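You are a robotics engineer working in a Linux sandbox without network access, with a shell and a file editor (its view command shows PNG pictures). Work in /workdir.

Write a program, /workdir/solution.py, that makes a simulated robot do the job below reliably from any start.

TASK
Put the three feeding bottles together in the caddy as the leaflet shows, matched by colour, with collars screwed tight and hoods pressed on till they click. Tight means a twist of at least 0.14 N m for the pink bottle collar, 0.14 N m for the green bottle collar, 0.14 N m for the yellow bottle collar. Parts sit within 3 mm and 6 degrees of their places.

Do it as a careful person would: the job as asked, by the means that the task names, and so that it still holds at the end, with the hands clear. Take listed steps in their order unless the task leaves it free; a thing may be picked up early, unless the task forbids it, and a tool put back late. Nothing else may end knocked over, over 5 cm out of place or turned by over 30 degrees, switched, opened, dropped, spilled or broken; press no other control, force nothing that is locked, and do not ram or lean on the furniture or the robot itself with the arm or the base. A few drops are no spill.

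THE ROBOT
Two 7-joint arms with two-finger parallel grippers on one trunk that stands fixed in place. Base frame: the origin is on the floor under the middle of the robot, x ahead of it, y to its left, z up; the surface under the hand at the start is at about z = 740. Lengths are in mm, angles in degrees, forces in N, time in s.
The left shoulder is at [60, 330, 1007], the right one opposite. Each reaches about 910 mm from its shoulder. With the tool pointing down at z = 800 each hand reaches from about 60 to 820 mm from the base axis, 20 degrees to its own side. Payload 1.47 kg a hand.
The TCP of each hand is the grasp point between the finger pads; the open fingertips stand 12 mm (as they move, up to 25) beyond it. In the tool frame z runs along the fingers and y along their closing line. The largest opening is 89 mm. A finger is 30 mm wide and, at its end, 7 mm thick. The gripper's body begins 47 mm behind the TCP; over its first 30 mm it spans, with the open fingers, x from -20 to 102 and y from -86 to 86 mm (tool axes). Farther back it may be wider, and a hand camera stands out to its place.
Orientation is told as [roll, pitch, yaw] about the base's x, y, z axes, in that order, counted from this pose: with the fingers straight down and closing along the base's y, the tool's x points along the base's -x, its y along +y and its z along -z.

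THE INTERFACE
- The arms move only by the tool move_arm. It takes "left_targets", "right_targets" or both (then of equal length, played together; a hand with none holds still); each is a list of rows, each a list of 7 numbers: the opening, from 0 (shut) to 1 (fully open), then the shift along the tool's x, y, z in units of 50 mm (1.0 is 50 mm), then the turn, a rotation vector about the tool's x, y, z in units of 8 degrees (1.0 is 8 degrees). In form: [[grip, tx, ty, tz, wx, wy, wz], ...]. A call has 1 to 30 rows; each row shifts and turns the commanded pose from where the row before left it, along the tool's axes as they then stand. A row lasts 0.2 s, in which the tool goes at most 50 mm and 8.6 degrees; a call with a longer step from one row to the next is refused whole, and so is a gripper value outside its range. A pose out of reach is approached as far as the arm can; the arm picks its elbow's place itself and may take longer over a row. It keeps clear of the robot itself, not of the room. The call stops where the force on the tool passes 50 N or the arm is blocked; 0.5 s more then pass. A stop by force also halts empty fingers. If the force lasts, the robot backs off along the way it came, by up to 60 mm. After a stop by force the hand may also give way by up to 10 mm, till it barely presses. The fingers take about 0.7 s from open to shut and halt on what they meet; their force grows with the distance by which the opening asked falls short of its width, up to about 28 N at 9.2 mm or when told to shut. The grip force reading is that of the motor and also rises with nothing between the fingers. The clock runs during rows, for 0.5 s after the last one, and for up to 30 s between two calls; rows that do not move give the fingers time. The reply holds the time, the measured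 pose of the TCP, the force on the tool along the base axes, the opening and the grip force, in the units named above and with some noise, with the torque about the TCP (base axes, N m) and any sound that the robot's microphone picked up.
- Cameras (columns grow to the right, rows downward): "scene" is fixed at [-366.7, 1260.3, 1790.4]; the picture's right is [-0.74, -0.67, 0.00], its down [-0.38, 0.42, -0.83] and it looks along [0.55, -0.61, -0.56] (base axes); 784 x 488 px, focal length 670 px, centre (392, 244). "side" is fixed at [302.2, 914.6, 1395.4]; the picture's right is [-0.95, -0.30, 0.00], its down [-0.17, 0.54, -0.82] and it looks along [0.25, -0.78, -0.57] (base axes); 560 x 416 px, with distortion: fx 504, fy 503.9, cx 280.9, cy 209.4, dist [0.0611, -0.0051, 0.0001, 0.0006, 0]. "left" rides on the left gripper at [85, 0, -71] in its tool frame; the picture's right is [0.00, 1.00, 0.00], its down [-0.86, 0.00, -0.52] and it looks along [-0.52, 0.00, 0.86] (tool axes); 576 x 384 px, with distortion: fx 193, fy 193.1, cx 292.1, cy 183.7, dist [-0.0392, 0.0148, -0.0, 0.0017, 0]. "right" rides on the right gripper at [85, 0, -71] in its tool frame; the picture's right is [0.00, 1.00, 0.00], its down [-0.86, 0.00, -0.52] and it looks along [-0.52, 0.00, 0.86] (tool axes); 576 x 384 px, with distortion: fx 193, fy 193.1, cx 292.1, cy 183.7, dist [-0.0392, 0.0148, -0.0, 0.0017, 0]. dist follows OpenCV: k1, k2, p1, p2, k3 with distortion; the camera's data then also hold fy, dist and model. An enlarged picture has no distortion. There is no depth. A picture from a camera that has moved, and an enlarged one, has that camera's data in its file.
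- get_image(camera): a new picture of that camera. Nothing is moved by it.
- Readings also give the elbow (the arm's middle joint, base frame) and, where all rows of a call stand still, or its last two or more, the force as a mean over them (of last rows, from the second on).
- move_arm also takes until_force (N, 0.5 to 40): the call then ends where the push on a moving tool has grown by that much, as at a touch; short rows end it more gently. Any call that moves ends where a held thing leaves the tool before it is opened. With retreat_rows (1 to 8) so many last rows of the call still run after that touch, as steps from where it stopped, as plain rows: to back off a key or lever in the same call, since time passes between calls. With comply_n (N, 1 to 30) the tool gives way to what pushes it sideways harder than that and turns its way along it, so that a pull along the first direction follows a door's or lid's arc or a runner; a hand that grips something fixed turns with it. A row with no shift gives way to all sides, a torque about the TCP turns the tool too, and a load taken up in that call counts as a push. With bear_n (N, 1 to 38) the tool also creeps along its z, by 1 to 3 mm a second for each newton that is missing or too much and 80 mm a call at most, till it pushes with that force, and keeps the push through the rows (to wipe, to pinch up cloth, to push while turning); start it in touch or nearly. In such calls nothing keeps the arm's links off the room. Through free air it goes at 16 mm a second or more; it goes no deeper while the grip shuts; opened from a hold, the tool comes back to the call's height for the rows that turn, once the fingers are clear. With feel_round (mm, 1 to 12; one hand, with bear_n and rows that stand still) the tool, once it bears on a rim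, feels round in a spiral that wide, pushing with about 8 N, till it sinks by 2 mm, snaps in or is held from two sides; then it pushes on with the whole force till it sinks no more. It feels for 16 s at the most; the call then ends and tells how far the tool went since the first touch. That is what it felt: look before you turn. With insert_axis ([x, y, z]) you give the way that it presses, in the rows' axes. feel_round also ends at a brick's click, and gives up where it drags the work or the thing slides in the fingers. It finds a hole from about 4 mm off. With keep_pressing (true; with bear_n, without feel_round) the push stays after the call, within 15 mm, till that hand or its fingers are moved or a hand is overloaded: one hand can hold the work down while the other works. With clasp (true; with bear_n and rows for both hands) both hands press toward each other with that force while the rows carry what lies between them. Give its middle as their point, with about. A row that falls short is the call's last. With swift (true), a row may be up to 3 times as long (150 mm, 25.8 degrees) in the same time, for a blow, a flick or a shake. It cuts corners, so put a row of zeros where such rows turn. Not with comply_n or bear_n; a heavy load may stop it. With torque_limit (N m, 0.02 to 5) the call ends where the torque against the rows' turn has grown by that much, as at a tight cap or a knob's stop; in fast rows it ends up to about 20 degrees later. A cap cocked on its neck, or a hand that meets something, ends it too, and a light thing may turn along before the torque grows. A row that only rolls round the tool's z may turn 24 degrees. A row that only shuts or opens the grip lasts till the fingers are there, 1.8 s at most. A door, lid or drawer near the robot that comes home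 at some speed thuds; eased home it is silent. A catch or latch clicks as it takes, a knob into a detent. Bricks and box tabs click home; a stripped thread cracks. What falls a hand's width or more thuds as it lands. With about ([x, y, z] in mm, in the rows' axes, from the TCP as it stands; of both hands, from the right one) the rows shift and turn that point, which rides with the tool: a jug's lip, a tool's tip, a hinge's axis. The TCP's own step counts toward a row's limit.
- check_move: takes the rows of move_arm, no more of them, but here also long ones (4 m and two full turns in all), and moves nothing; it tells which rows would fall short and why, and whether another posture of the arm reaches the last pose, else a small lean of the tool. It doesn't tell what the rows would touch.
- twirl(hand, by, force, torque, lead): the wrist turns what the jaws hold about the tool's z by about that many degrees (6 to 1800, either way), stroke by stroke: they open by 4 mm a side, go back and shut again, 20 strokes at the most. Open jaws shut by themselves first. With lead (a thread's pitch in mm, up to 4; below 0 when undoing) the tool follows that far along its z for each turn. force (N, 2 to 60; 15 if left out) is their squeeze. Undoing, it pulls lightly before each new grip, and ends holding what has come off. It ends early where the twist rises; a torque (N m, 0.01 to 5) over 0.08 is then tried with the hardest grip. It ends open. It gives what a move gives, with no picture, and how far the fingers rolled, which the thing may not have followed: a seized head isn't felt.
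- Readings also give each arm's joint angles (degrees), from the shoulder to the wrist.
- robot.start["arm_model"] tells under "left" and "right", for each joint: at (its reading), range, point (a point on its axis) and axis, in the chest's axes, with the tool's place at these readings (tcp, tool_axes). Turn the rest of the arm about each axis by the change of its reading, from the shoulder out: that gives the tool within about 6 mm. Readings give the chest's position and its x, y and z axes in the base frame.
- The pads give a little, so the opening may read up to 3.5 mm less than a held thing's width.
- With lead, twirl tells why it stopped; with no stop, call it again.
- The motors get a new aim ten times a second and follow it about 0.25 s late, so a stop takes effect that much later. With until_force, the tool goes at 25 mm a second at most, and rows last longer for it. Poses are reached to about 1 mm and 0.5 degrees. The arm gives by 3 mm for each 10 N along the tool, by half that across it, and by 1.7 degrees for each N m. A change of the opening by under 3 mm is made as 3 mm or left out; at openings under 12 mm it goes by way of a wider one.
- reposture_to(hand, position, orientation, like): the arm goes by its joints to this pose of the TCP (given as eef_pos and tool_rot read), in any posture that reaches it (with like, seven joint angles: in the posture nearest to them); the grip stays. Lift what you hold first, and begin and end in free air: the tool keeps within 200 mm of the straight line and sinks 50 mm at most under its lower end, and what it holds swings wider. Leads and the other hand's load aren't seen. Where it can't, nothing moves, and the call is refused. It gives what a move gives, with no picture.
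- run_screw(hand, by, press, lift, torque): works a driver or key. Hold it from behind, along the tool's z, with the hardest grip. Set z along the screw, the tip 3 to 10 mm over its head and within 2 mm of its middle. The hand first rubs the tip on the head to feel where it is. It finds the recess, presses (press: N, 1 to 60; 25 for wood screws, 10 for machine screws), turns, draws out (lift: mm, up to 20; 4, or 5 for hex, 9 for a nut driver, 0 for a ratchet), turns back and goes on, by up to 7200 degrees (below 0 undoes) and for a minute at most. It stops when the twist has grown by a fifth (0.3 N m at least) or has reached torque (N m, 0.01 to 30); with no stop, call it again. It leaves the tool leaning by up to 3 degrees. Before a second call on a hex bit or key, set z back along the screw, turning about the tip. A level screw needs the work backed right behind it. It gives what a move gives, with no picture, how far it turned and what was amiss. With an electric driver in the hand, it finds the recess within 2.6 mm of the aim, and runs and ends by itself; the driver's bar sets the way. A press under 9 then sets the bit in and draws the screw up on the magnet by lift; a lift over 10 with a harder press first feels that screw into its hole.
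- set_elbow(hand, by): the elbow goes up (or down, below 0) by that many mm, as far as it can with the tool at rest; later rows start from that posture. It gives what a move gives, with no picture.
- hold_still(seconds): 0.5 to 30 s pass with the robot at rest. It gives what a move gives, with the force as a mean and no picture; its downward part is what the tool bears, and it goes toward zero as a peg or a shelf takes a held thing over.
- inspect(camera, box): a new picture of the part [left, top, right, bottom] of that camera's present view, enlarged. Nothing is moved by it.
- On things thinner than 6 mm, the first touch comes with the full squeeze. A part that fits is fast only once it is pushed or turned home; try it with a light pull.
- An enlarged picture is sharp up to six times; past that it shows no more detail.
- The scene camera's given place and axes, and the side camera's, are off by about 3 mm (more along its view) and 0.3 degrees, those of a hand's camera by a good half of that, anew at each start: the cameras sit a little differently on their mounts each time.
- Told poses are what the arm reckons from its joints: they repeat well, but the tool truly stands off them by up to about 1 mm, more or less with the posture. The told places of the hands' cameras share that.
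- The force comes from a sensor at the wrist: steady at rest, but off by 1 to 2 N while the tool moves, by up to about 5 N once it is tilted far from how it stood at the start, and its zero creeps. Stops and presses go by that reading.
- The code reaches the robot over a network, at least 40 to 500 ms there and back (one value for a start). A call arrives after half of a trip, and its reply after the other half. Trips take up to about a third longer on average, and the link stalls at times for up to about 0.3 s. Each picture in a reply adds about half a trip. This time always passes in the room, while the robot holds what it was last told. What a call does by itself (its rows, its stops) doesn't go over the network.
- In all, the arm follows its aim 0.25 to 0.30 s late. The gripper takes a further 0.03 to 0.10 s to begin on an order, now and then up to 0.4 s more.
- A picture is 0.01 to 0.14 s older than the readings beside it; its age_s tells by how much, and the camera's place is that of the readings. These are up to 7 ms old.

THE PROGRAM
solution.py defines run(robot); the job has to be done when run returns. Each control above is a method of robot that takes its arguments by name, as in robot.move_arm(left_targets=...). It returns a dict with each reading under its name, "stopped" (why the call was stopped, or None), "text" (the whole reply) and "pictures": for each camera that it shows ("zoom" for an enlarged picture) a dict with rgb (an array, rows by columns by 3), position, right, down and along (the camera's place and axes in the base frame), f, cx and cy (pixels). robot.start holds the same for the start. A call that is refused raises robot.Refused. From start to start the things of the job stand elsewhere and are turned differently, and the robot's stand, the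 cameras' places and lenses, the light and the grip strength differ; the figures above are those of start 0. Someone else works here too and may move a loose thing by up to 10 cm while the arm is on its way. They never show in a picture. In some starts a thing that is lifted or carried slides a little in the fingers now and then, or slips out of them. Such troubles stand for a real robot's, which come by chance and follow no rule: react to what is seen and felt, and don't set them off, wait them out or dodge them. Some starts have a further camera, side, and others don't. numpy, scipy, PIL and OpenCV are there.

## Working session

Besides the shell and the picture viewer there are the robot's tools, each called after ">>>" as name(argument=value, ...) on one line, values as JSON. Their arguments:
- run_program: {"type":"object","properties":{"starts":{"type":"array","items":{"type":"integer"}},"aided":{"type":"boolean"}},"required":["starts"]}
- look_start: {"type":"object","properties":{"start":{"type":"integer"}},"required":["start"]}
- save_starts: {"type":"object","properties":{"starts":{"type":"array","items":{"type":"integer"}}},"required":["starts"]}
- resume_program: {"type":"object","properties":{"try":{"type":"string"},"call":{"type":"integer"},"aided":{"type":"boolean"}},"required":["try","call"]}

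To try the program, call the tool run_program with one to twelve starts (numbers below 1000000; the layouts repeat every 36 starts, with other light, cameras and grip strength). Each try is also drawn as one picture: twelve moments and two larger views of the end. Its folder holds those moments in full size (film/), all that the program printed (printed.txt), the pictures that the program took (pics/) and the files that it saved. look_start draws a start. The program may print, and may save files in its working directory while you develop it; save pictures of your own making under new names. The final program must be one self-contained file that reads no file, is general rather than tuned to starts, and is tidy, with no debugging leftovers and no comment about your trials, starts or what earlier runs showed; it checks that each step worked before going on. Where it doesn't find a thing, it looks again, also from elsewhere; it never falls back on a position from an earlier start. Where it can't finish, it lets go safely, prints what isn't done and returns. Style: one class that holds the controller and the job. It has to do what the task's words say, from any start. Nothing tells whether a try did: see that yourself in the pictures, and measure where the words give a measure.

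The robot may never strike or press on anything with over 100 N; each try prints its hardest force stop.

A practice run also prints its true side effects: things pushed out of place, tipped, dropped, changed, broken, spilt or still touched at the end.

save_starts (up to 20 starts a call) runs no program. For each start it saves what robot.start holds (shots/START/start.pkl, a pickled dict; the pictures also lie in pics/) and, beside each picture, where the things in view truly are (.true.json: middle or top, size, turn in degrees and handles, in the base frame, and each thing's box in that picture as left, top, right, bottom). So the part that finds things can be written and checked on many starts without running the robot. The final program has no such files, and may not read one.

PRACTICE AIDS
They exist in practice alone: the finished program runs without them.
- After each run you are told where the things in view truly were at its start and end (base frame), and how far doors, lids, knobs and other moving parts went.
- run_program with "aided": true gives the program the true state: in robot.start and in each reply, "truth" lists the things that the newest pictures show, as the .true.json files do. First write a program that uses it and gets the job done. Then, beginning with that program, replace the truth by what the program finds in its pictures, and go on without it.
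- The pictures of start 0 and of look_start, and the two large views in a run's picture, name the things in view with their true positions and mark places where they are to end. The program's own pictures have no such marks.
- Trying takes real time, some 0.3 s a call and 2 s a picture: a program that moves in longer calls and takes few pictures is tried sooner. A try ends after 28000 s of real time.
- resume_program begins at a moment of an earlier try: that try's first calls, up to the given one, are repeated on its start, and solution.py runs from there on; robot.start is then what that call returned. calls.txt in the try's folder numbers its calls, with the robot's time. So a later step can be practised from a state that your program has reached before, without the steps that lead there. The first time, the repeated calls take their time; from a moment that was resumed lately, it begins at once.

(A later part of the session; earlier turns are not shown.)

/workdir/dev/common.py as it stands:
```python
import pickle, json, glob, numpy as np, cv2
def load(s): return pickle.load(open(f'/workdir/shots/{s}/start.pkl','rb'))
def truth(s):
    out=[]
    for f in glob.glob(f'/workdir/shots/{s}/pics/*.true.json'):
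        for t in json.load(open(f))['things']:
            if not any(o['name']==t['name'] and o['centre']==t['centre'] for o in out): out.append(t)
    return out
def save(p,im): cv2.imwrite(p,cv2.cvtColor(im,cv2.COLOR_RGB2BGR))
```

View /workdir/tmp/scenes0.png

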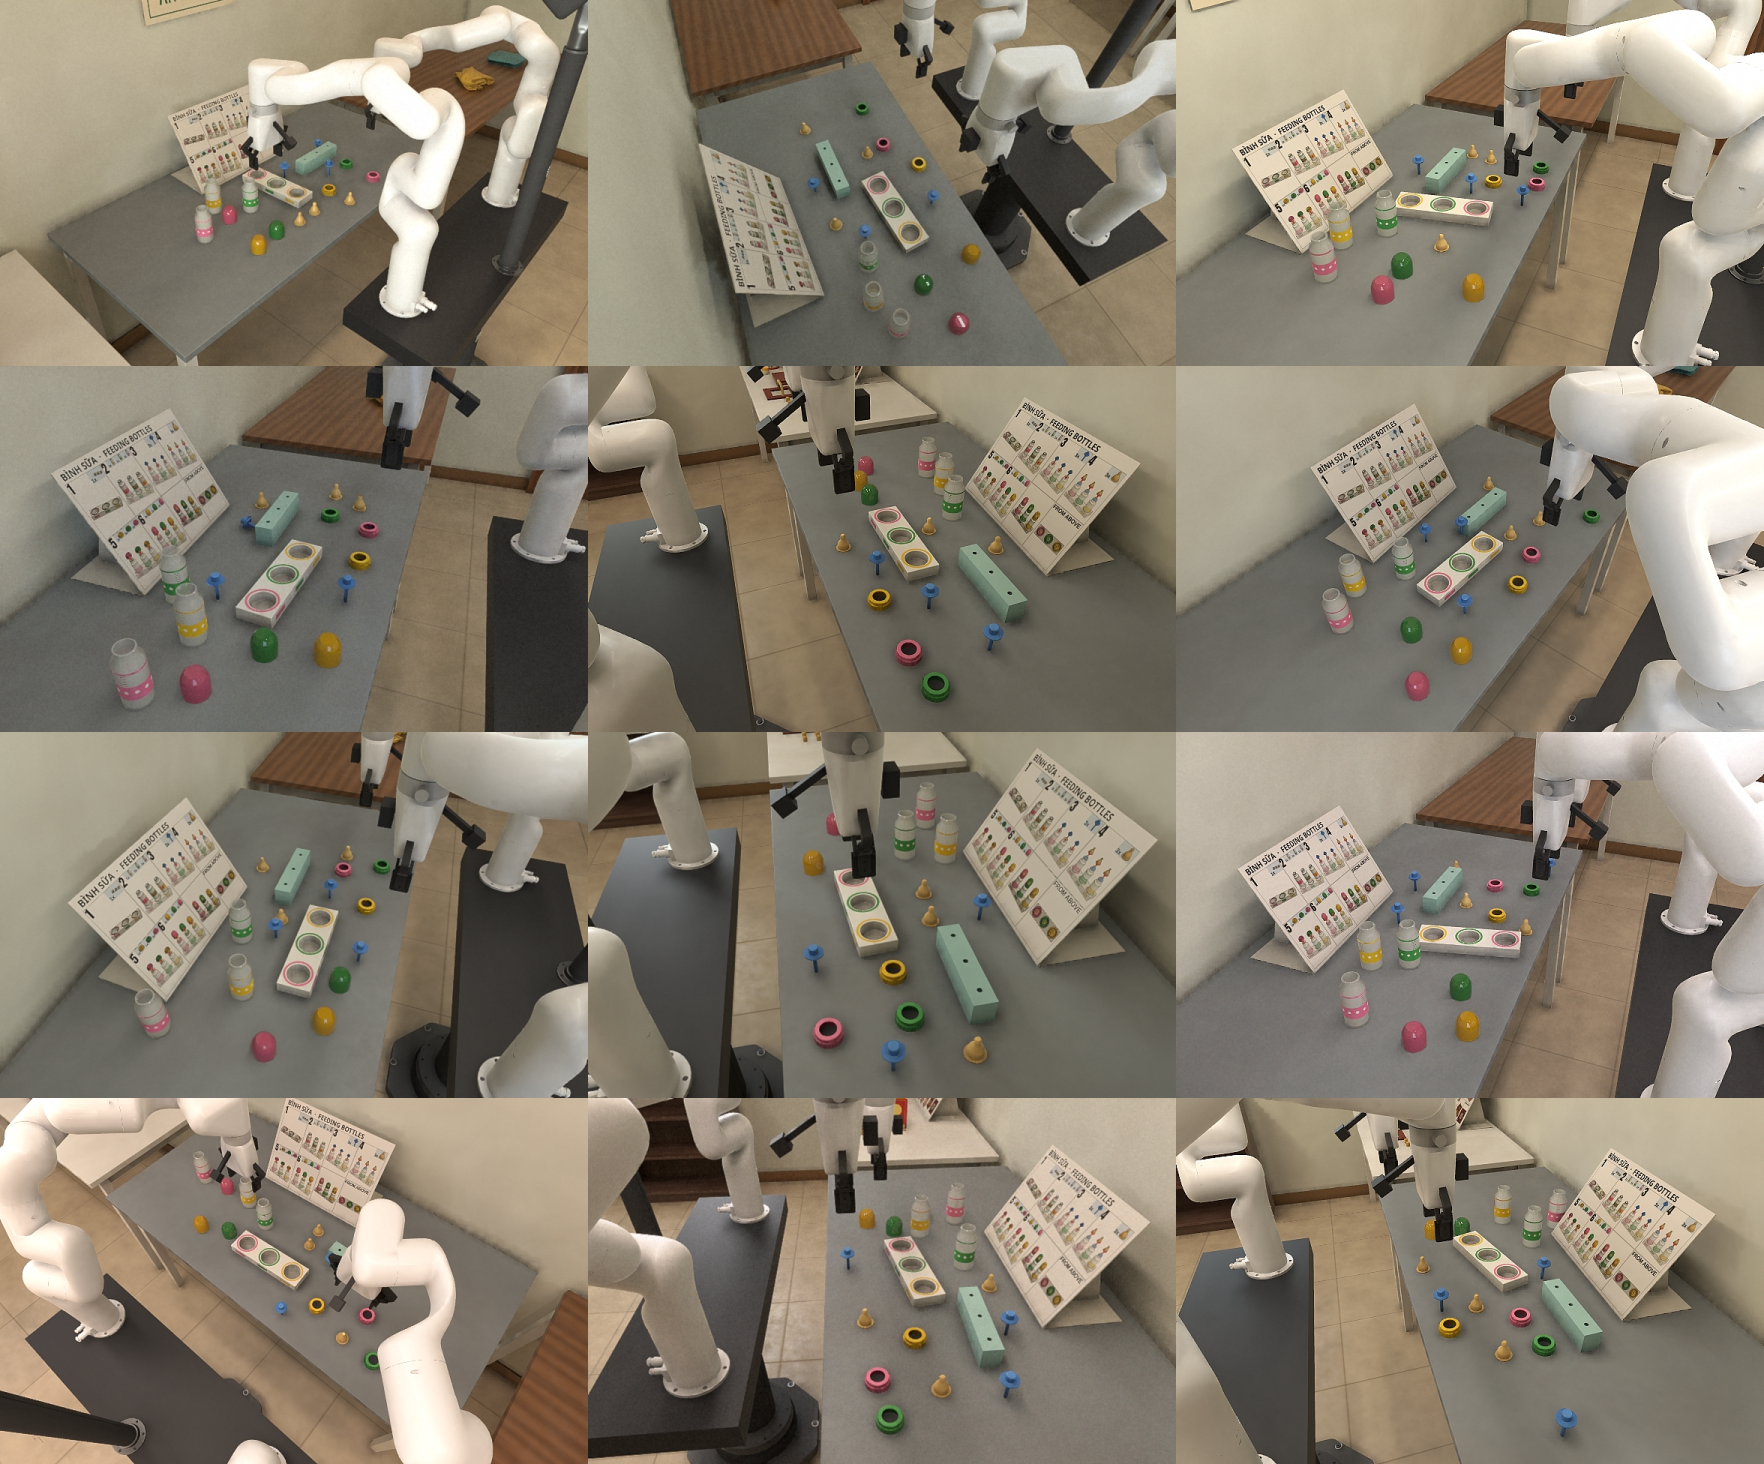

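View /workdir/tmp/scenes1.png

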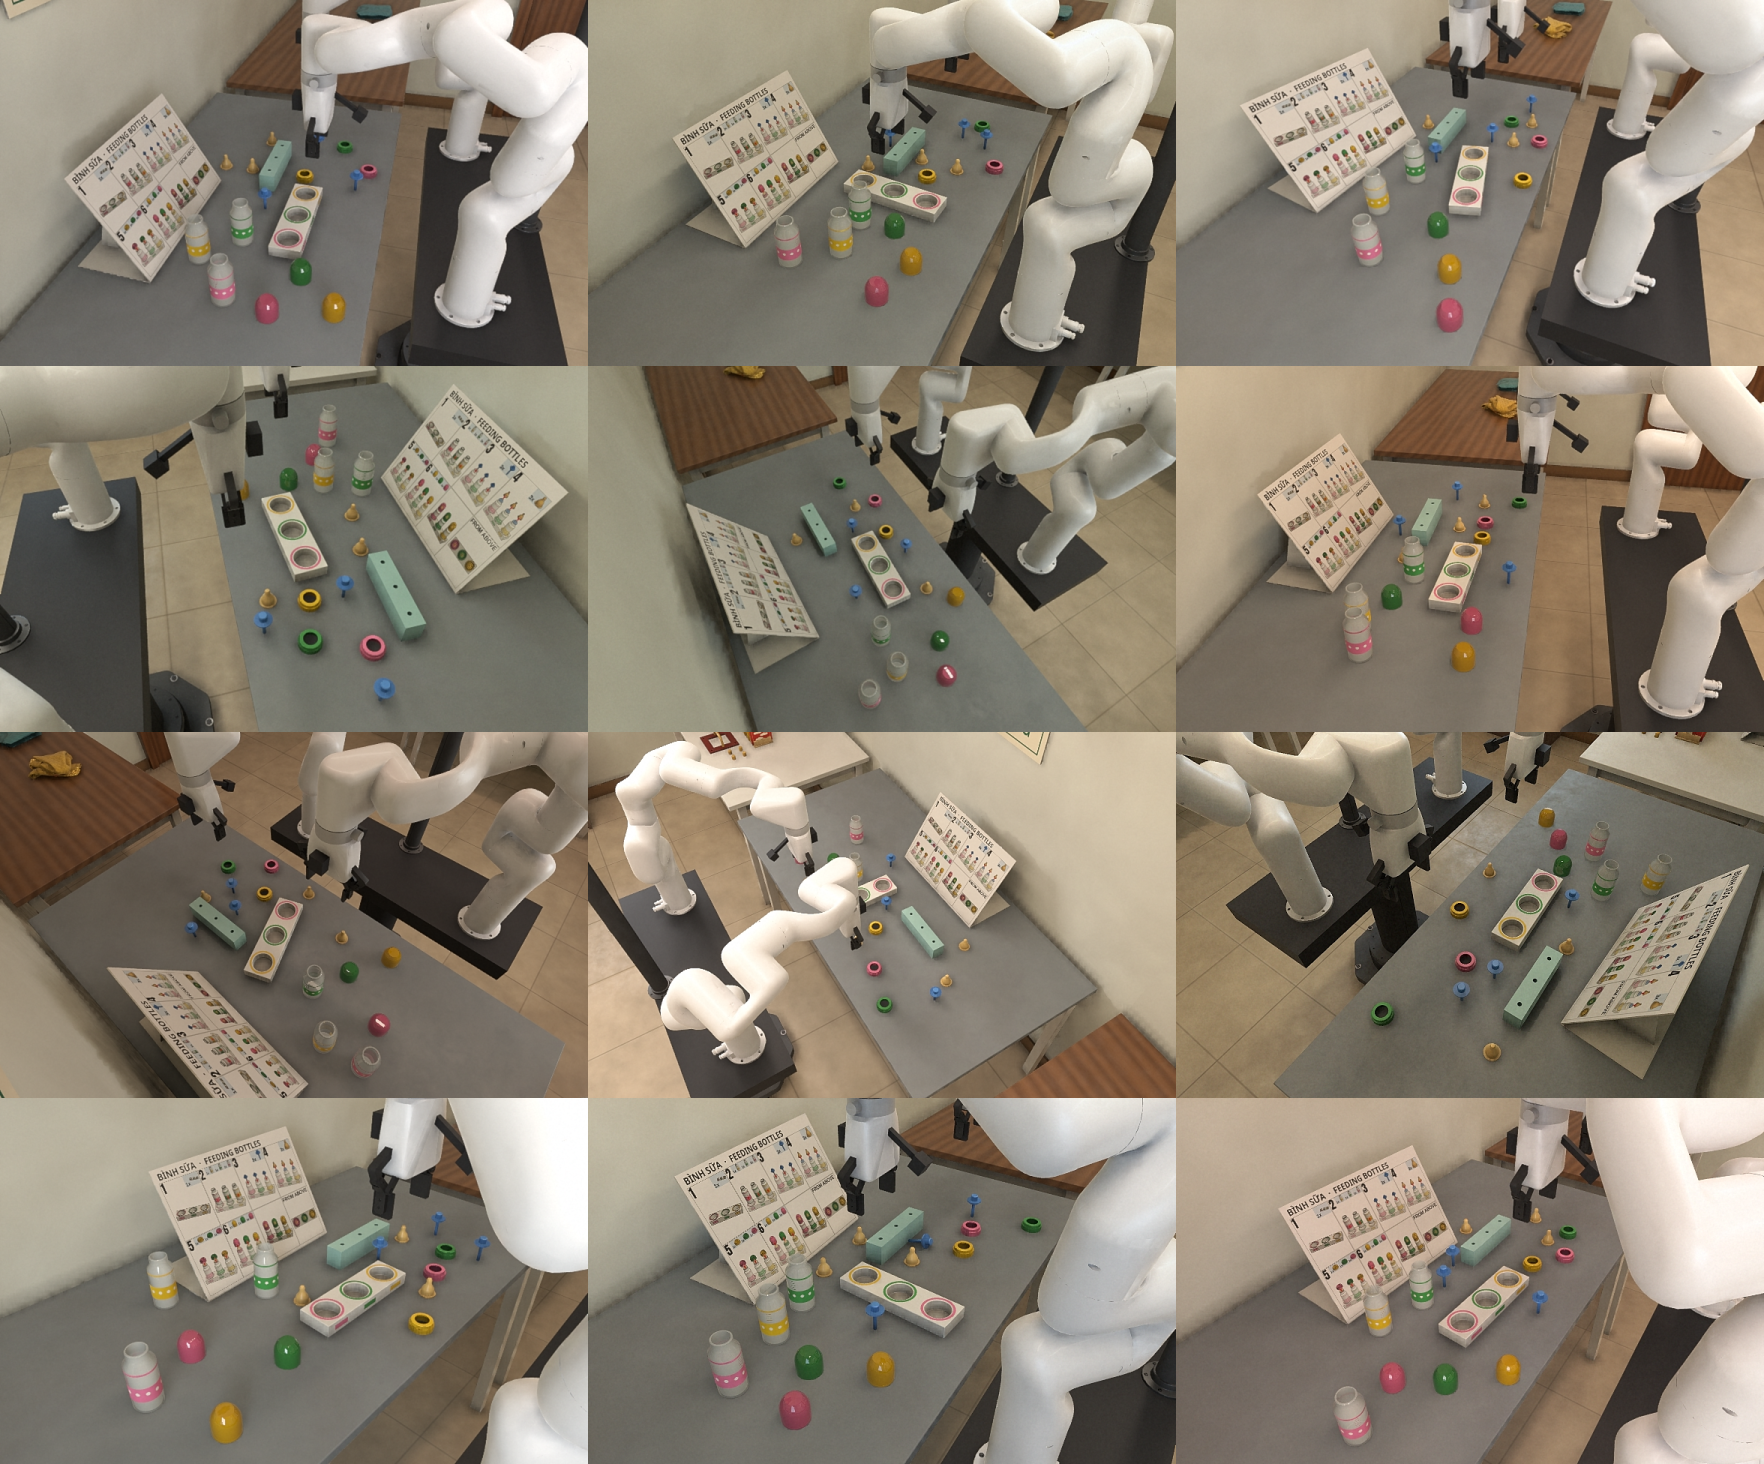

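```bash
cd /workdir/dev; python3 -c "
from common import *
import collections
R=collections.defaultdict(list)
for s in range(36):
    T=truth(s)
    for t in T:
        R[t['name'].split()[-1]].append(t['centre']+[t['tilt']]+t['foot_top_z']+t['size'])
        if t['tilt']!=0: print(s,t)
    P=np.array([t['centre'][:2] for t in T if 'caddy' not in t['name']]); N=[t['name'] for t in T if 'caddy' not in t['name']]
    D=np.linalg.norm(P[:,None]-P[None],axis=2)+np.eye(len(P))*999
    i,j=np.unravel_index(D.argmin(),D.shape)
    print(s,round(D.min()),N[i],'|',N[j])
for k,v in R.items():
    v=np.array(v); print(k,v.min(0),v.max(0))
"
```

```text
0 76 teat | teat
1 65 teat | pink bottle collar
2 72 teat | teat
3 {'name': 'vent tube', 'centre': [757.0, -180.0, 753.0], 'size': [38.0, 38.0, 66.0], 'yaw': -92.0, 'tilt': 73, 'foot_top_z': [721.0, 784.0], 'box': [232, 200, 244, 209]}
3 84 green feeding bottle | vent tube
4 86 pink bottle collar | green bottle collar
5 {'name': 'vent tube', 'centre': [700.0, 35.0, 780.0], 'size': [38.0, 38.0, 66.0], 'yaw': -18.0, 'tilt': 2, 'foot_top_z': [746.0, 814.0], 'box': [222, 222, 236, 239]}
5 101 teat | pink bottle collar
6 64 vent tube | teat
7 96 teat | teat
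8 94 green feeding bottle | yellow feeding bottle
9 67 teat | teat
10 76 yellow feeding bottle | green bottle hood
11 71 vent tube | yellow bottle collar
12 86 teat | teat
13 91 green feeding bottle | green bottle hood
14 68 teat | vent tube
15 76 vent tube | yellow bottle collar
16 77 teat | pink bottle collar
17 84 teat | pink bottle collar
18 90 vent tube | vent tube
19 80 vent tube | teat
20 81 vent tube | pink bottle collar
21 80 vent tube | green bottle collar
22 {'name': 'vent tube', 'centre': [495.0, -146.0, 753.0], 'size': [38.0, 38.0, 66.0], 'yaw': 106.0, 'tilt': 73, 'foot_top_z': [718.0, 788.0], 'box': [259, 290, 279, 314]}
22 77 vent tube | pink bottle collar
23 76 teat | green bottle collar
24 78 vent tube | teat
25 74 teat | teat
26 66 teat | teat
27 80 teat | green bottle collar
28 79 green feeding bottle | teat
29 81 yellow feeding bottle | green bottle hood
30 75 vent tube | teat
31 {'name': 'vent tube', 'centre': [714.0, 13.0, 753.0], 'size': [38.0, 38.0, 66.0], 'yaw': 7.0, 'tilt': 73, 'foot_top_z': [721.0, 784.0], 'box': [342, 199, 358, 216]}
31 {'name': 'vent tube', 'centre': [727.0, -173.0, 780.0], 'size': [38.0, 38.0, 66.0], 'yaw': 52.0, 'tilt': 2, 'foot_top_z': [746.0, 814.0], 'box': [347, 269, 365, 287]}
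31 50 vent tube | vent tube
32 86 pink bottle hood | green bottle hood
33 66 teat | teat
34 {'name': 'vent tube', 'centre': [640.0, -112.0, 779.0], 'size': [38.0, 38.0, 66.0], 'yaw': 83.0, 'tilt': 8, 'foot_top_z': [743.0, 815.0], 'box': [274, 181, 285, 198]}
34 75 vent tube | green bottle collar
35 77 vent tube | yellow bottle collar
caddy [ 420. -107.  755.    0.  740.  770.  270.   80.   30.] [692. 231. 755.   0. 740. 770. 270.  80.  30.]
bottle [510. -15. 800.   0. 740. 861.  54.  54. 121.] [932. 521. 800.   0. 740. 861.  54.  54. 121.]
tube [ 313. -503.  753.    0.  718.  784.   38.   38.   66.] [893. 279. 780.  73. 746. 815.  38.  38.  66.]
teat [ 319. -469.  761.    0.  740.  782.   38.   38.   42.] [853. 256. 761.   0. 740. 782.  38.  38.  42.]
collar [ 290. -477.  750.    0.  740.  760.   51.   51.   20.] [659. 101. 750.   0. 740. 760.  51.  51.  20.]
hood [326. 101. 765.   0. 740. 790.  52.  52.  50.] [808. 530. 765.   0. 740. 790.  52.  52.  50.]
```

```bash
cd /workdir; cat > dev/base.py <<'E'
import numpy as np, cv2, time
from scipy.spatial.transform import Rotation as Rot
R0=np.diag([-1.,1,-1])
def rot(r,p,y): return Rot.from_euler('xyz',[r,p,y],degrees=True).as_matrix()@R0
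class B:
    def __init__(s,robot):
        s.r=robot; s.last=robot.start; s.grip={'left':1.,'right':1.}
    def pose(s,h):
        return np.array(s.last[h+'_eef_pos'],float), rot(*s.last[h+'_tool_rot'])
    def rows(s,h,p,R,step=45.,turn=8.,grip=None):
        p0,Ra=s.pose(h); p=np.array(p,float)
        rv=Rot.from_matrix(Ra.T@R).as_rotvec()
        n=max(1,int(np.ceil(max(np.linalg.norm(p-p0)/step,np.degrees(np.linalg.norm(rv))/turn))))
        g=s.grip[h] if grip is None else grip
        s.grip[h]=g
        out=[]
        for i in range(n):
            Ri=Ra@Rot.from_rotvec(rv*i/n).as_matrix()
            out.append([g,*(Ri.T@(p-p0)/n/50),*(np.degrees(rv)/n/8)])
        return [[float(x) for x in r] for r in out]
    def go(s,h,p,R=None,step=45.,turn=8.,grip=None,**k):
        if R is None: R=s.pose(h)[1]
        rows=s.rows(h,p,R,step,turn,grip)
        for i in range(0,len(rows),30):
            s.last=s.r.move_arm(**{h+'_targets':rows[i:i+30]},**k)
            if s.last['stopped']: break
        s.show(h,'go',np.round(p,1))
        return s.last
    def show(s,h,*a):
        L=s.last
        print(*a,'t',L['time'],L[h+'_eef_pos'],L[h+'_tool_rot'],'F',L[h+'_force'],'M',L[h+'_moment'],'o',L[h+'_opening'],L[h+'_grasp_force'],L[h+'_joint angles'],L['stopped'],list(L.get('pictures',{})))
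def proj(c,P):
    d=np.asarray(P,float)-c['position']; z=d@c['along']
    return np.array([c['cx']+c['f']*(d@c['right'])/z,c['cy']+c['f']*(d@c['down'])/z]).T
E
cat dev/base.py > solution.py; cat >> solution.py <<'E'
def run(robot):
    b=B(robot)
    T=robot.start['truth']
    r=robot.inspect(camera='side',box=[0,60,200,290]); print(r['text']); print({k:v for k,v in r['pictures']['zoom'].items() if k!='rgb'},r['pictures']['zoom']['rgb'].shape)
    r=b.go('left',[640,200,1050],rot(0,-25,0)); print(r['text'])
    r=robot.get_image(camera='left'); print(r['text'])
    r=robot.inspect(camera='left',box=[170,80,420,260]); print(r['text']); print({k:v for k,v in r['pictures']['zoom'].items() if k!='rgb'},r['pictures']['zoom']['rgb'].shape)
    r=b.go('left',[700,250,1000],rot(0,-10,0))
    r=robot.get_image(camera='left')
    r=robot.inspect(camera='left',box=[100,80,420,280])
    sc=robot.start['pictures']['side']
    for t in T:
        if t['name'] in('vent tube','teat','yellow bottle collar','green bottle hood','pink feeding bottle'):
            u=proj(sc,t['centre']); w=48
            try: robot.inspect(camera='side',box=[int(u[0]-w),int(u[1]-w*.75),int(u[0]+w),int(u[1]+w*.75)])
            except robot.Refused as e: print(e)
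E
```

```text
(no output)
```

>>> run_program(starts=[0], aided=true)

```text
start 0: the program ran to its end; ended at 7 s after 16 calls; force stops 0; side effects: none; picture: runs/003_start0/film.png
truly, at the start (base frame, mm): bottle caddy middle [692.0, 168.0, 755.0], turned -177.0 degrees; pink feeding bottle middle [673.0, 521.0, 800.0], turned 25.0 degrees; vent tube middle [612.0, -38.0, 773.0], turned 176.0 degrees; teat middle [502.0, 256.0, 761.0], turned 155.0 degrees; green feeding bottle middle [678.0, 313.0, 800.0], turned -85.0 degrees; vent tube middle [726.0, 87.0, 773.0], turned 180.0 degrees; teat middle [502.0, 180.0, 761.0], turned 146.0 degrees; yellow feeding bottle middle [769.0, 401.0, 800.0], turned -167.0 degrees; vent tube middle [744.0, -132.0, 773.0], turned -15.0 degrees; teat middle [446.0, 52.0, 761.0], turned -29.0 degrees; pink bottle collar middle [470.0, -128.0, 750.0], turned 127.0 degrees; pink bottle hood middle [689.0, 402.0, 765.0], turned -165.0 degrees; green bottle collar middle [602.0, -136.0, 750.0], turned 17.0 degrees; green bottle hood middle [516.0, 354.0, 765.0], turned -83.0 degrees; yellow bottle collar middle [540.0, 52.0, 750.0], turned -108.0 degrees; yellow bottle hood middle [508.0, 444.0, 765.0], turned -26.0 degrees
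truly, at the end (base frame, mm): bottle caddy middle [692.0, 168.0, 755.0], turned -177.0 degrees; pink feeding bottle middle [673.0, 521.0, 800.0], turned 25.0 degrees; vent tube middle [612.0, -38.0, 773.0], turned 176.0 degrees; teat middle [502.0, 256.0, 761.0], turned 155.0 degrees; green feeding bottle middle [678.0, 313.0, 800.0], turned -85.0 degrees; vent tube middle [726.0, 87.0, 773.0], turned 180.0 degrees; teat middle [502.0, 180.0, 761.0], turned 146.0 degrees; yellow feeding bottle middle [769.0, 401.0, 800.0], turned -167.0 degrees; vent tube middle [744.0, -132.0, 773.0], turned -15.0 degrees; teat middle [446.0, 52.0, 761.0], turned -29.0 degrees; pink bottle collar middle [470.0, -128.0, 750.0], turned 127.0 degrees; pink bottle hood middle [689.0, 402.0, 765.0], turned -165.0 degrees; green bottle collar middle [602.0, -136.0, 750.0], turned 17.0 degrees; green bottle hood middle [516.0, 354.0, 765.0], turned -83.0 degrees; yellow bottle collar middle [540.0, 52.0, 750.0], turned -108.0 degrees; yellow bottle hood middle [508.0, 444.0, 765.0], turned -26.0 degrees
1.81 times; it has an f, cx and cy of its own
{'position': array([ 302.2,  914.6, 1395.4]), 'right': array([-0.9534, -0.3017,  0.    ]), 'down': array([-0.1722,  0.5443, -0.821 ]), 'along': array([ 0.2477, -0.7828, -0.5709]), 'f': 911.1, 'cx': 506.8, 'cy': 268.2, 'age_s': 0.085} (414, 560, 3)
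go [ 640  200 1050] t 2.1 [639.9, 200.3, 1049.9] [0.1, -24.9, 0.1] F [0.1, -0.4, 0.2] M [0.07, 0.02, 0.02] o 88.8 0.2 [-92.3, -24.6, 95.8, 105.4, 27.5, 48.8, 175.6] None []
time: 2.1
left_eef_pos: [639.9, 200.3, 1049.9]
left_tool_rot: [0.1, -24.9, 0.1]
left_force: [0.1, -0.4, 0.2]
left_moment: [0.07, 0.02, 0.02]
left_opening: 88.8
left_grasp_force: 0.2
left_joint angles: [-92.3, -24.6, 95.8, 105.4, 27.5, 48.8, 175.6]
left_elbow: [117.0, 204.9, 1271.0]
right_eef_pos: [452.3, -97.5, 1002.5]
right_tool_rot: [0.0, 0.0, 0.0]
right_force: [0.1, -0.4, 0.0]
right_moment: [0.06, 0.01, 0.0]
right_opening: 88.8
right_grasp_force: 0.1
right_joint angles: [30.4, -3.8, 0.2, 115.3, 0.0, 68.5, -149.3]
right_elbow: [88.0, -312.8, 1303.1]
left joints allow a turn about the tool's z of: [360.0, -20.0]
chest position: [0.1, 0.1, 1007.1]
chest axes: [[1.0, 0.0, 0.0], [0.0, 1.0, -0.0001], [0.0, 0.0001, 1.0]]
taken
2.09 times; it has an f, cx and cy of its own
{'position': array([ 533.4,  199.7, 1078.1]), 'right': array([ 5.0e-04,  1.0e+00, -1.4e-03]), 'down': array([0.5561, 0.0009, 0.8311]), 'along': array([ 0.8311, -0.0013, -0.5561]), 'f': 403.0, 'cx': 282.9, 'cy': 221.3, 'age_s': 0.045} (384, 576, 3)
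go [ 700  250 1000] t 4.0 [700.3, 248.3, 1000.6] [0.0, -10.0, -0.5] F [0.3, -0.4, 0.0] M [0.06, 0.03, 0.0] o 88.8 0.1 [-131.5, -41.4, 117.2, 76.9, 38.7, 73.1, 166.7] None []
```

```bash
cd /workdir; ls runs/003_start0 runs/003_start0/pics; cat runs/003_start0/calls.txt
```

```text
runs/003_start0:
calls.txt
film
film.png
pics
printed.txt
solution.py

runs/003_start0/pics:
000_left.json
000_left.png
000_right.json
000_right.png
000_scene.json
000_scene.png
000_side.json
000_side.png
001_zoom.json
001_zoom.png
003_left.json
003_left.png
004_zoom.json
004_zoom.png
006_left.json
006_left.png
007_zoom.json
007_zoom.png
008_zoom.json
008_zoom.png
009_zoom.json
009_zoom.png
010_zoom.json
010_zoom.png
012_zoom.json
012_zoom.png
013_zoom.json
013_zoom.png
014_zoom.json
014_zoom.png
015_zoom.json
015_zoom.png
016_zoom.json
016_zoom.png
017_zoom.json
017_zoom.png
1 0.1 s inspect
2 2.1 s move_arm
3 2.3 s get_image
4 2.5 s inspect
5 4.0 s move_arm
6 4.1 s get_image
7 4.3 s inspect
8 4.6 s inspect
9 4.8 s inspect
10 5.1 s inspect
11 5.3 s inspect
12 5.6 s inspect
13 5.8 s inspect
14 6.0 s inspect
15 6.3 s inspect
16 6.5 s inspect
```

View /workdir/runs/003_start0/pics/004_zoom.png

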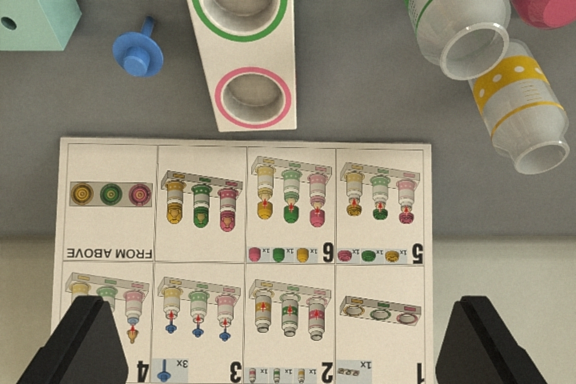

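View /workdir/runs/003_start0/pics/007_zoom.png

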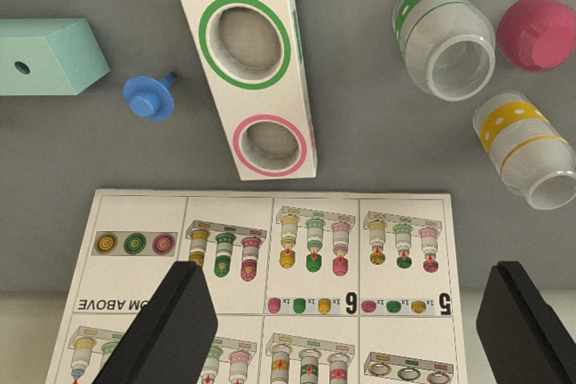

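```bash
cd /workdir; cat > dev/mont.py <<'E'
import sys,cv2,numpy as np
# mont.py out cols scale files...
out,cols,sc=sys.argv[1],int(sys.argv[2]),float(sys.argv[3]); fs=sys.argv[4:]
ims=[cv2.imread(f) for f in fs]
ims=[cv2.resize(i,None,fx=sc,fy=sc,interpolation=cv2.INTER_AREA if sc<1 else cv2.INTER_CUBIC) for i in ims]
H=max(i.shape[0] for i in ims);W=max(i.shape[1] for i in ims)
rows=(len(ims)+cols-1)//cols
M=np.zeros((rows*H,cols*W,3),np.uint8)
for k,i in enumerate(ims):
    y,x=k//cols*H,k%cols*W; M[y:y+i.shape[0],x:x+i.shape[1]]=i
    cv2.putText(M,fs[k].split('/')[-1][:-4],(x+3,y+14),0,.45,(0,255,255),1)
cv2.imwrite(out,M)
E
cd runs/003_start0/pics; python3 /workdir/dev/mont.py /workdir/tmp/m.png 3 0.8 008_zoom.png 009_zoom.png 010_zoom.png 012_zoom.png 013_zoom.png 014_zoom.png 015_zoom.png 016_zoom.png 017_zoom.png
```

```text
(no output)
```

View /workdir/tmp/m.png

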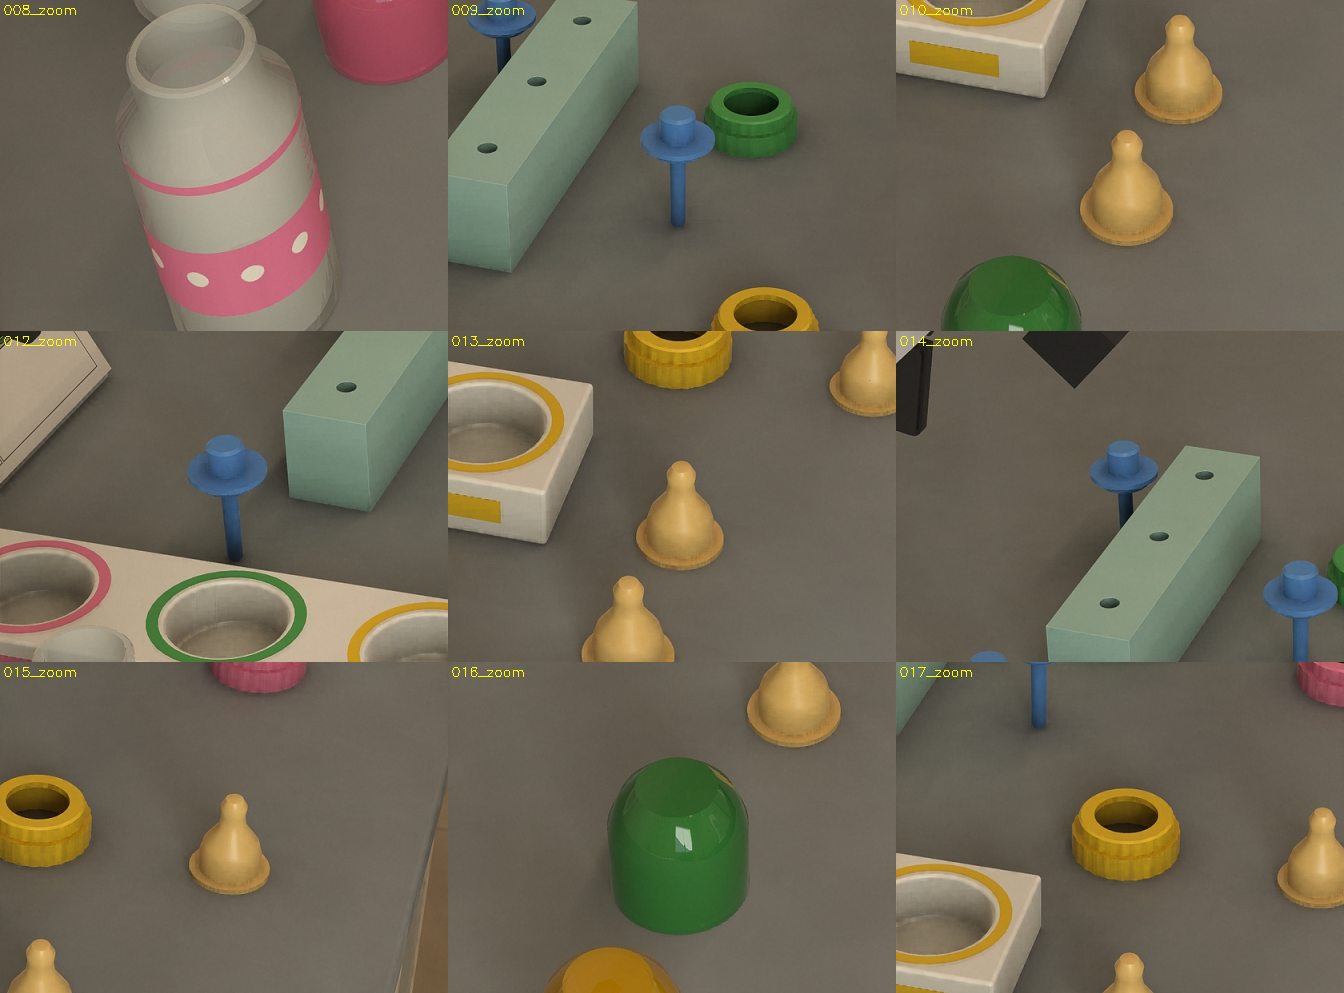

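```bash
cd /workdir; cat dev/base.py > solution.py; cat >> solution.py <<'E'
def run(robot):
    b=B(robot)
    r=b.go('left',[660,200,1120],rot(0,-12,0))
    r=robot.get_image(camera='left')
    sc=robot.start['pictures']['side']
    for box in ([0,75,100,175],[50,55,150,155],[0,170,130,290],[70,110,190,230]):
        robot.inspect(camera='side',box=box)
    r=b.go('left',[620,200,1150],rot(0,0,0))
    r=robot.get_image(camera='left')
    r=b.go('left',[620,200,1020],rot(0,-40,0))
    r=robot.get_image(camera='left')
    for x in (200,250,300):
      for y in (125,190):
        robot.inspect(camera='left',box=[x,y,x+105,y+70])
E
```

```text
(no output)
```

>>> run_program(starts=[0], aided=true)

```text
start 0: the program ran to its end; ended at 8 s after 16 calls; force stops 0; side effects: none; picture: runs/004_start0/film.png
truly, at the start (base frame, mm): bottle caddy middle [692.0, 168.0, 755.0], turned -177.0 degrees; pink feeding bottle middle [673.0, 521.0, 800.0], turned 25.0 degrees; vent tube middle [612.0, -38.0, 773.0], turned 176.0 degrees; teat middle [502.0, 256.0, 761.0], turned 155.0 degrees; green feeding bottle middle [678.0, 313.0, 800.0], turned -85.0 degrees; vent tube middle [726.0, 87.0, 773.0], turned 180.0 degrees; teat middle [502.0, 180.0, 761.0], turned 146.0 degrees; yellow feeding bottle middle [769.0, 401.0, 800.0], turned -167.0 degrees; vent tube middle [744.0, -132.0, 773.0], turned -15.0 degrees; teat middle [446.0, 52.0, 761.0], turned -29.0 degrees; pink bottle collar middle [470.0, -128.0, 750.0], turned 127.0 degrees; pink bottle hood middle [689.0, 402.0, 765.0], turned -165.0 degrees; green bottle collar middle [602.0, -136.0, 750.0], turned 17.0 degrees; green bottle hood middle [516.0, 354.0, 765.0], turned -83.0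 degrees; yellow bottle collar middle [540.0, 52.0, 750.0], turned -108.0 degrees; yellow bottle hood middle [508.0, 444.0, 765.0], turned -26.0 degrees
truly, at the end (base frame, mm): bottle caddy middle [692.0, 168.0, 755.0], turned -177.0 degrees; pink feeding bottle middle [673.0, 521.0, 800.0], turned 25.0 degrees; vent tube middle [612.0, -38.0, 773.0], turned 176.0 degrees; teat middle [502.0, 256.0, 761.0], turned 155.0 degrees; green feeding bottle middle [678.0, 313.0, 800.0], turned -85.0 degrees; vent tube middle [726.0, 87.0, 773.0], turned 180.0 degrees; teat middle [502.0, 180.0, 761.0], turned 146.0 degrees; yellow feeding bottle middle [769.0, 401.0, 800.0], turned -167.0 degrees; vent tube middle [744.0, -132.0, 773.0], turned -15.0 degrees; teat middle [446.0, 52.0, 761.0], turned -29.0 degrees; pink bottle collar middle [470.0, -128.0, 750.0], turned 127.0 degrees; pink bottle hood middle [689.0, 402.0, 765.0], turned -165.0 degrees; green bottle collar middle [602.0, -136.0, 750.0], turned 17.0 degrees; green bottle hood middle [516.0, 354.0, 765.0], turned -83.0 degrees; yellow bottle collar middle [540.0, 52.0, 750.0], turned -108.0 degrees; yellow bottle hood middle [508.0, 444.0, 765.0], turned -26.0 degrees
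go [ 660  200 1120] t 2.2 [660.1, 199.8, 1119.9] [0.0, -11.9, 0.1] F [0.2, 0.2, 0.2] M [-0.01, 0.02, -0.02] o 88.8 0.2 [-123.5, -34.6, 110.1, 68.1, 33.5, 85.4, 175.2] None []
go [ 620  200 1150] t 4.5 [620.6, 200.2, 1150.4] [-0.1, -0.4, -0.3] F [0.0, 0.1, 0.0] M [-0.02, 0.0, -0.01] o 88.8 0.0 [-136.1, -41.8, 106.3, 46.5, 43.8, 111.8, 174.9] None []
go [ 620  200 1020] t 6.7 [618.0, 200.3, 1019.5] [0.4, -39.6, -0.2] F [-0.1, -0.6, 0.1] M [0.08, -0.01, 0.05] o 88.8 0.1 [-77.3, -47.0, 81.2, 122.9, 67.0, 37.1, 151.4] None []
```

```bash
cd /workdir/runs/004_start0/pics; ls *zoom.png; python3 - <<'E'
import cv2,glob
fs=sorted(glob.glob('*zoom.png'))[4:]
for i,f in enumerate(fs[::-1]): cv2.imwrite(f'/workdir/tmp/l{i}.png',cv2.imread(f)[::-1,::-1])
E
cd /workdir/tmp; python3 ../dev/mont.py m.png 3 1 l0.png l2.png l4.png l1.png l3.png l5.png
```

```text
003_zoom.png
004_zoom.png
005_zoom.png
006_zoom.png
012_zoom.png
013_zoom.png
014_zoom.png
015_zoom.png
016_zoom.png
017_zoom.png
```

View /workdir/tmp/m.png

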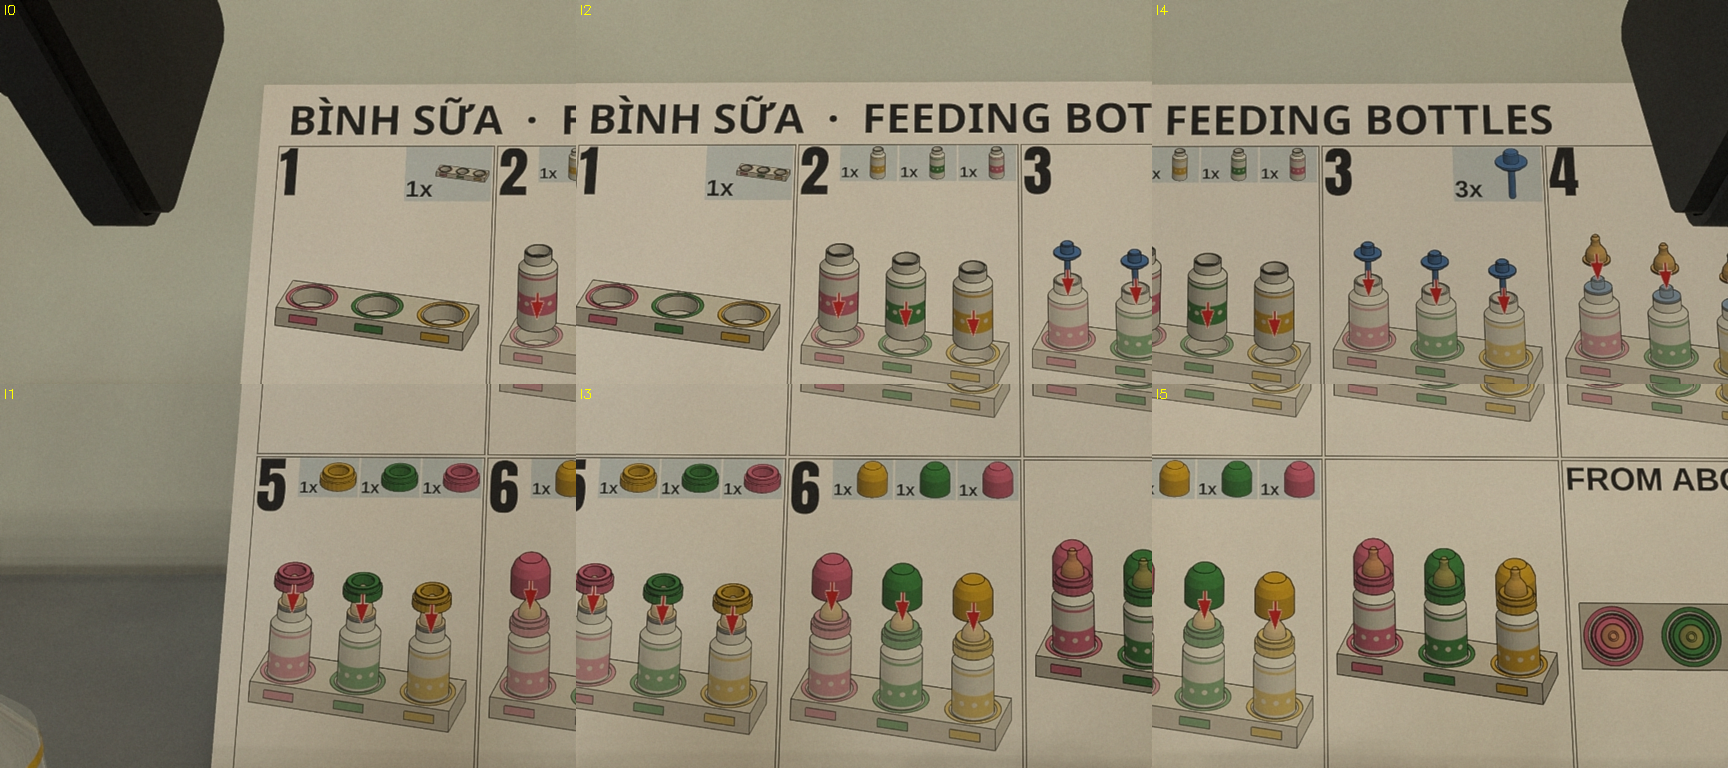

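```bash
cd /workdir/dev; python3 -c "import matplotlib; print(matplotlib.__version__)"; python3 - <<'E'
from common import *
col={'pink':(255,100,150),'green':(30,150,50),'yellow':(230,180,0),'vent':(40,90,230),'teat':(220,160,100)}
tiles=[]
for s in range(36):
    im=np.full((215,330,3),255,np.uint8)
    f=lambda p:(int(165-p[1]*.27),int(275-p[0]*.27))
    for sy in (330,-330): cv2.circle(im,f((60,sy)),int(750*.27),(200,200,200),1)
    far=[]
    for t in truth(s):
        c=t['centre']
        if 'caddy' in t['name']:
            a=np.radians(t['yaw']);u=np.array([np.cos(a),np.sin(a)]);v=np.array([-u[1],u[0]])
            cv2.polylines(im,[np.array([f(np.array(c[:2])+u*i*135+v*j*40) for i,j in((1,1),(1,-1),(-1,-1),(-1,1))])],True,(0,0,0))
            cv2.circle(im,f(np.array(c[:2])-u*90),3,col['pink'],-1)
        else:
            k=t['name'].split()[0]
            cv2.circle(im,f(c),int(t['size'][0]/2*.27),col[k],-1 if 'collar' not in t['name'] else 2)
            if 'feeding' in t['name']: cv2.circle(im,f(c),3,(255,255,255),-1)
            d=min(np.hypot(c[0]-60,c[1]-330),np.hypot(c[0]-60,c[1]+330))
            if d>735: far.append((t['name'],c[:2],int(d)))
    if far: print(s,far)
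    cv2.putText(im,str(s),(3,14),0,.5,(0,0,0)); cv2.rectangle(im,(0,0),(329,214),(0,0,0))
    tiles.append(im)
save('../tmp/m.png',np.vstack([np.hstack(tiles[i*6:i*6+6]) for i in range(6)]))
E
```

```text
1 [('vent tube', [776.0, -126.0], 744), ('teat', [757.0, 14.0], 765)]
2 [('pink feeding bottle', [816.0, 405.0], 759), ('vent tube', [837.0, -100.0], 810), ('yellow feeding bottle', [852.0, 288.0], 793)]
3 [('green feeding bottle', [795.0, 123.0], 763)]
4 [('pink feeding bottle', [800.0, 418.0], 745), ('teat', [794.0, -4.0], 803), ('yellow feeding bottle', [799.0, 301.0], 739)]
5 [('vent tube', [768.0, 118.0], 739)]
8 [('vent tube', [809.0, -39.0], 803), ('yellow feeding bottle', [785.0, 150.0], 747), ('vent tube', [846.0, -221.0], 793)]
9 [('teat', [745.0, 19.0], 752)]
11 [('pink feeding bottle', [932.0, 310.0], 872), ('green feeding bottle', [810.0, 227.0], 757), ('vent tube', [765.0, 53.0], 757), ('pink bottle hood', [808.0, 478.0], 762)]
12 [('teat', [757.0, -60.0], 747)]
19 [('pink feeding bottle', [793.0, 274.0], 735), ('vent tube', [834.0, 74.0], 815), ('teat', [853.0, -385.0], 794)]
20 [('yellow feeding bottle', [822.0, 252.0], 765)]
21 [('yellow feeding bottle', [822.0, 297.0], 762)]
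27 [('vent tube', [801.0, -67.0], 786), ('green feeding bottle', [775.0, 110.0], 748), ('vent tube', [893.0, -190.0], 844), ('yellow feeding bottle', [839.0, 199.0], 789)]
28 [('pink feeding bottle', [816.0, 408.0], 760), ('green feeding bottle', [789.0, 68.0], 774), ('teat', [813.0, -7.0], 819)]
29 [('vent tube', [756.0, -45.0], 752)]
30 [('vent tube', [804.0, -167.0], 761), ('teat', [775.0, -16.0], 780)]
31 [('pink feeding bottle', [814.0, 449.0], 763)]
33 [('teat', [802.0, -248.0], 746), ('teat', [793.0, -183.0], 747)]
34 [('pink feeding bottle', [799.0, 246.0], 743)]Traceback (most recent call last):
  File "<string>", line 1, in <module>
    import matplotlib; print(matplotlib.__version__)
    ^^^^^^^^^^^^^^^^^
ModuleNotFoundError: No module named 'matplotlib'
```

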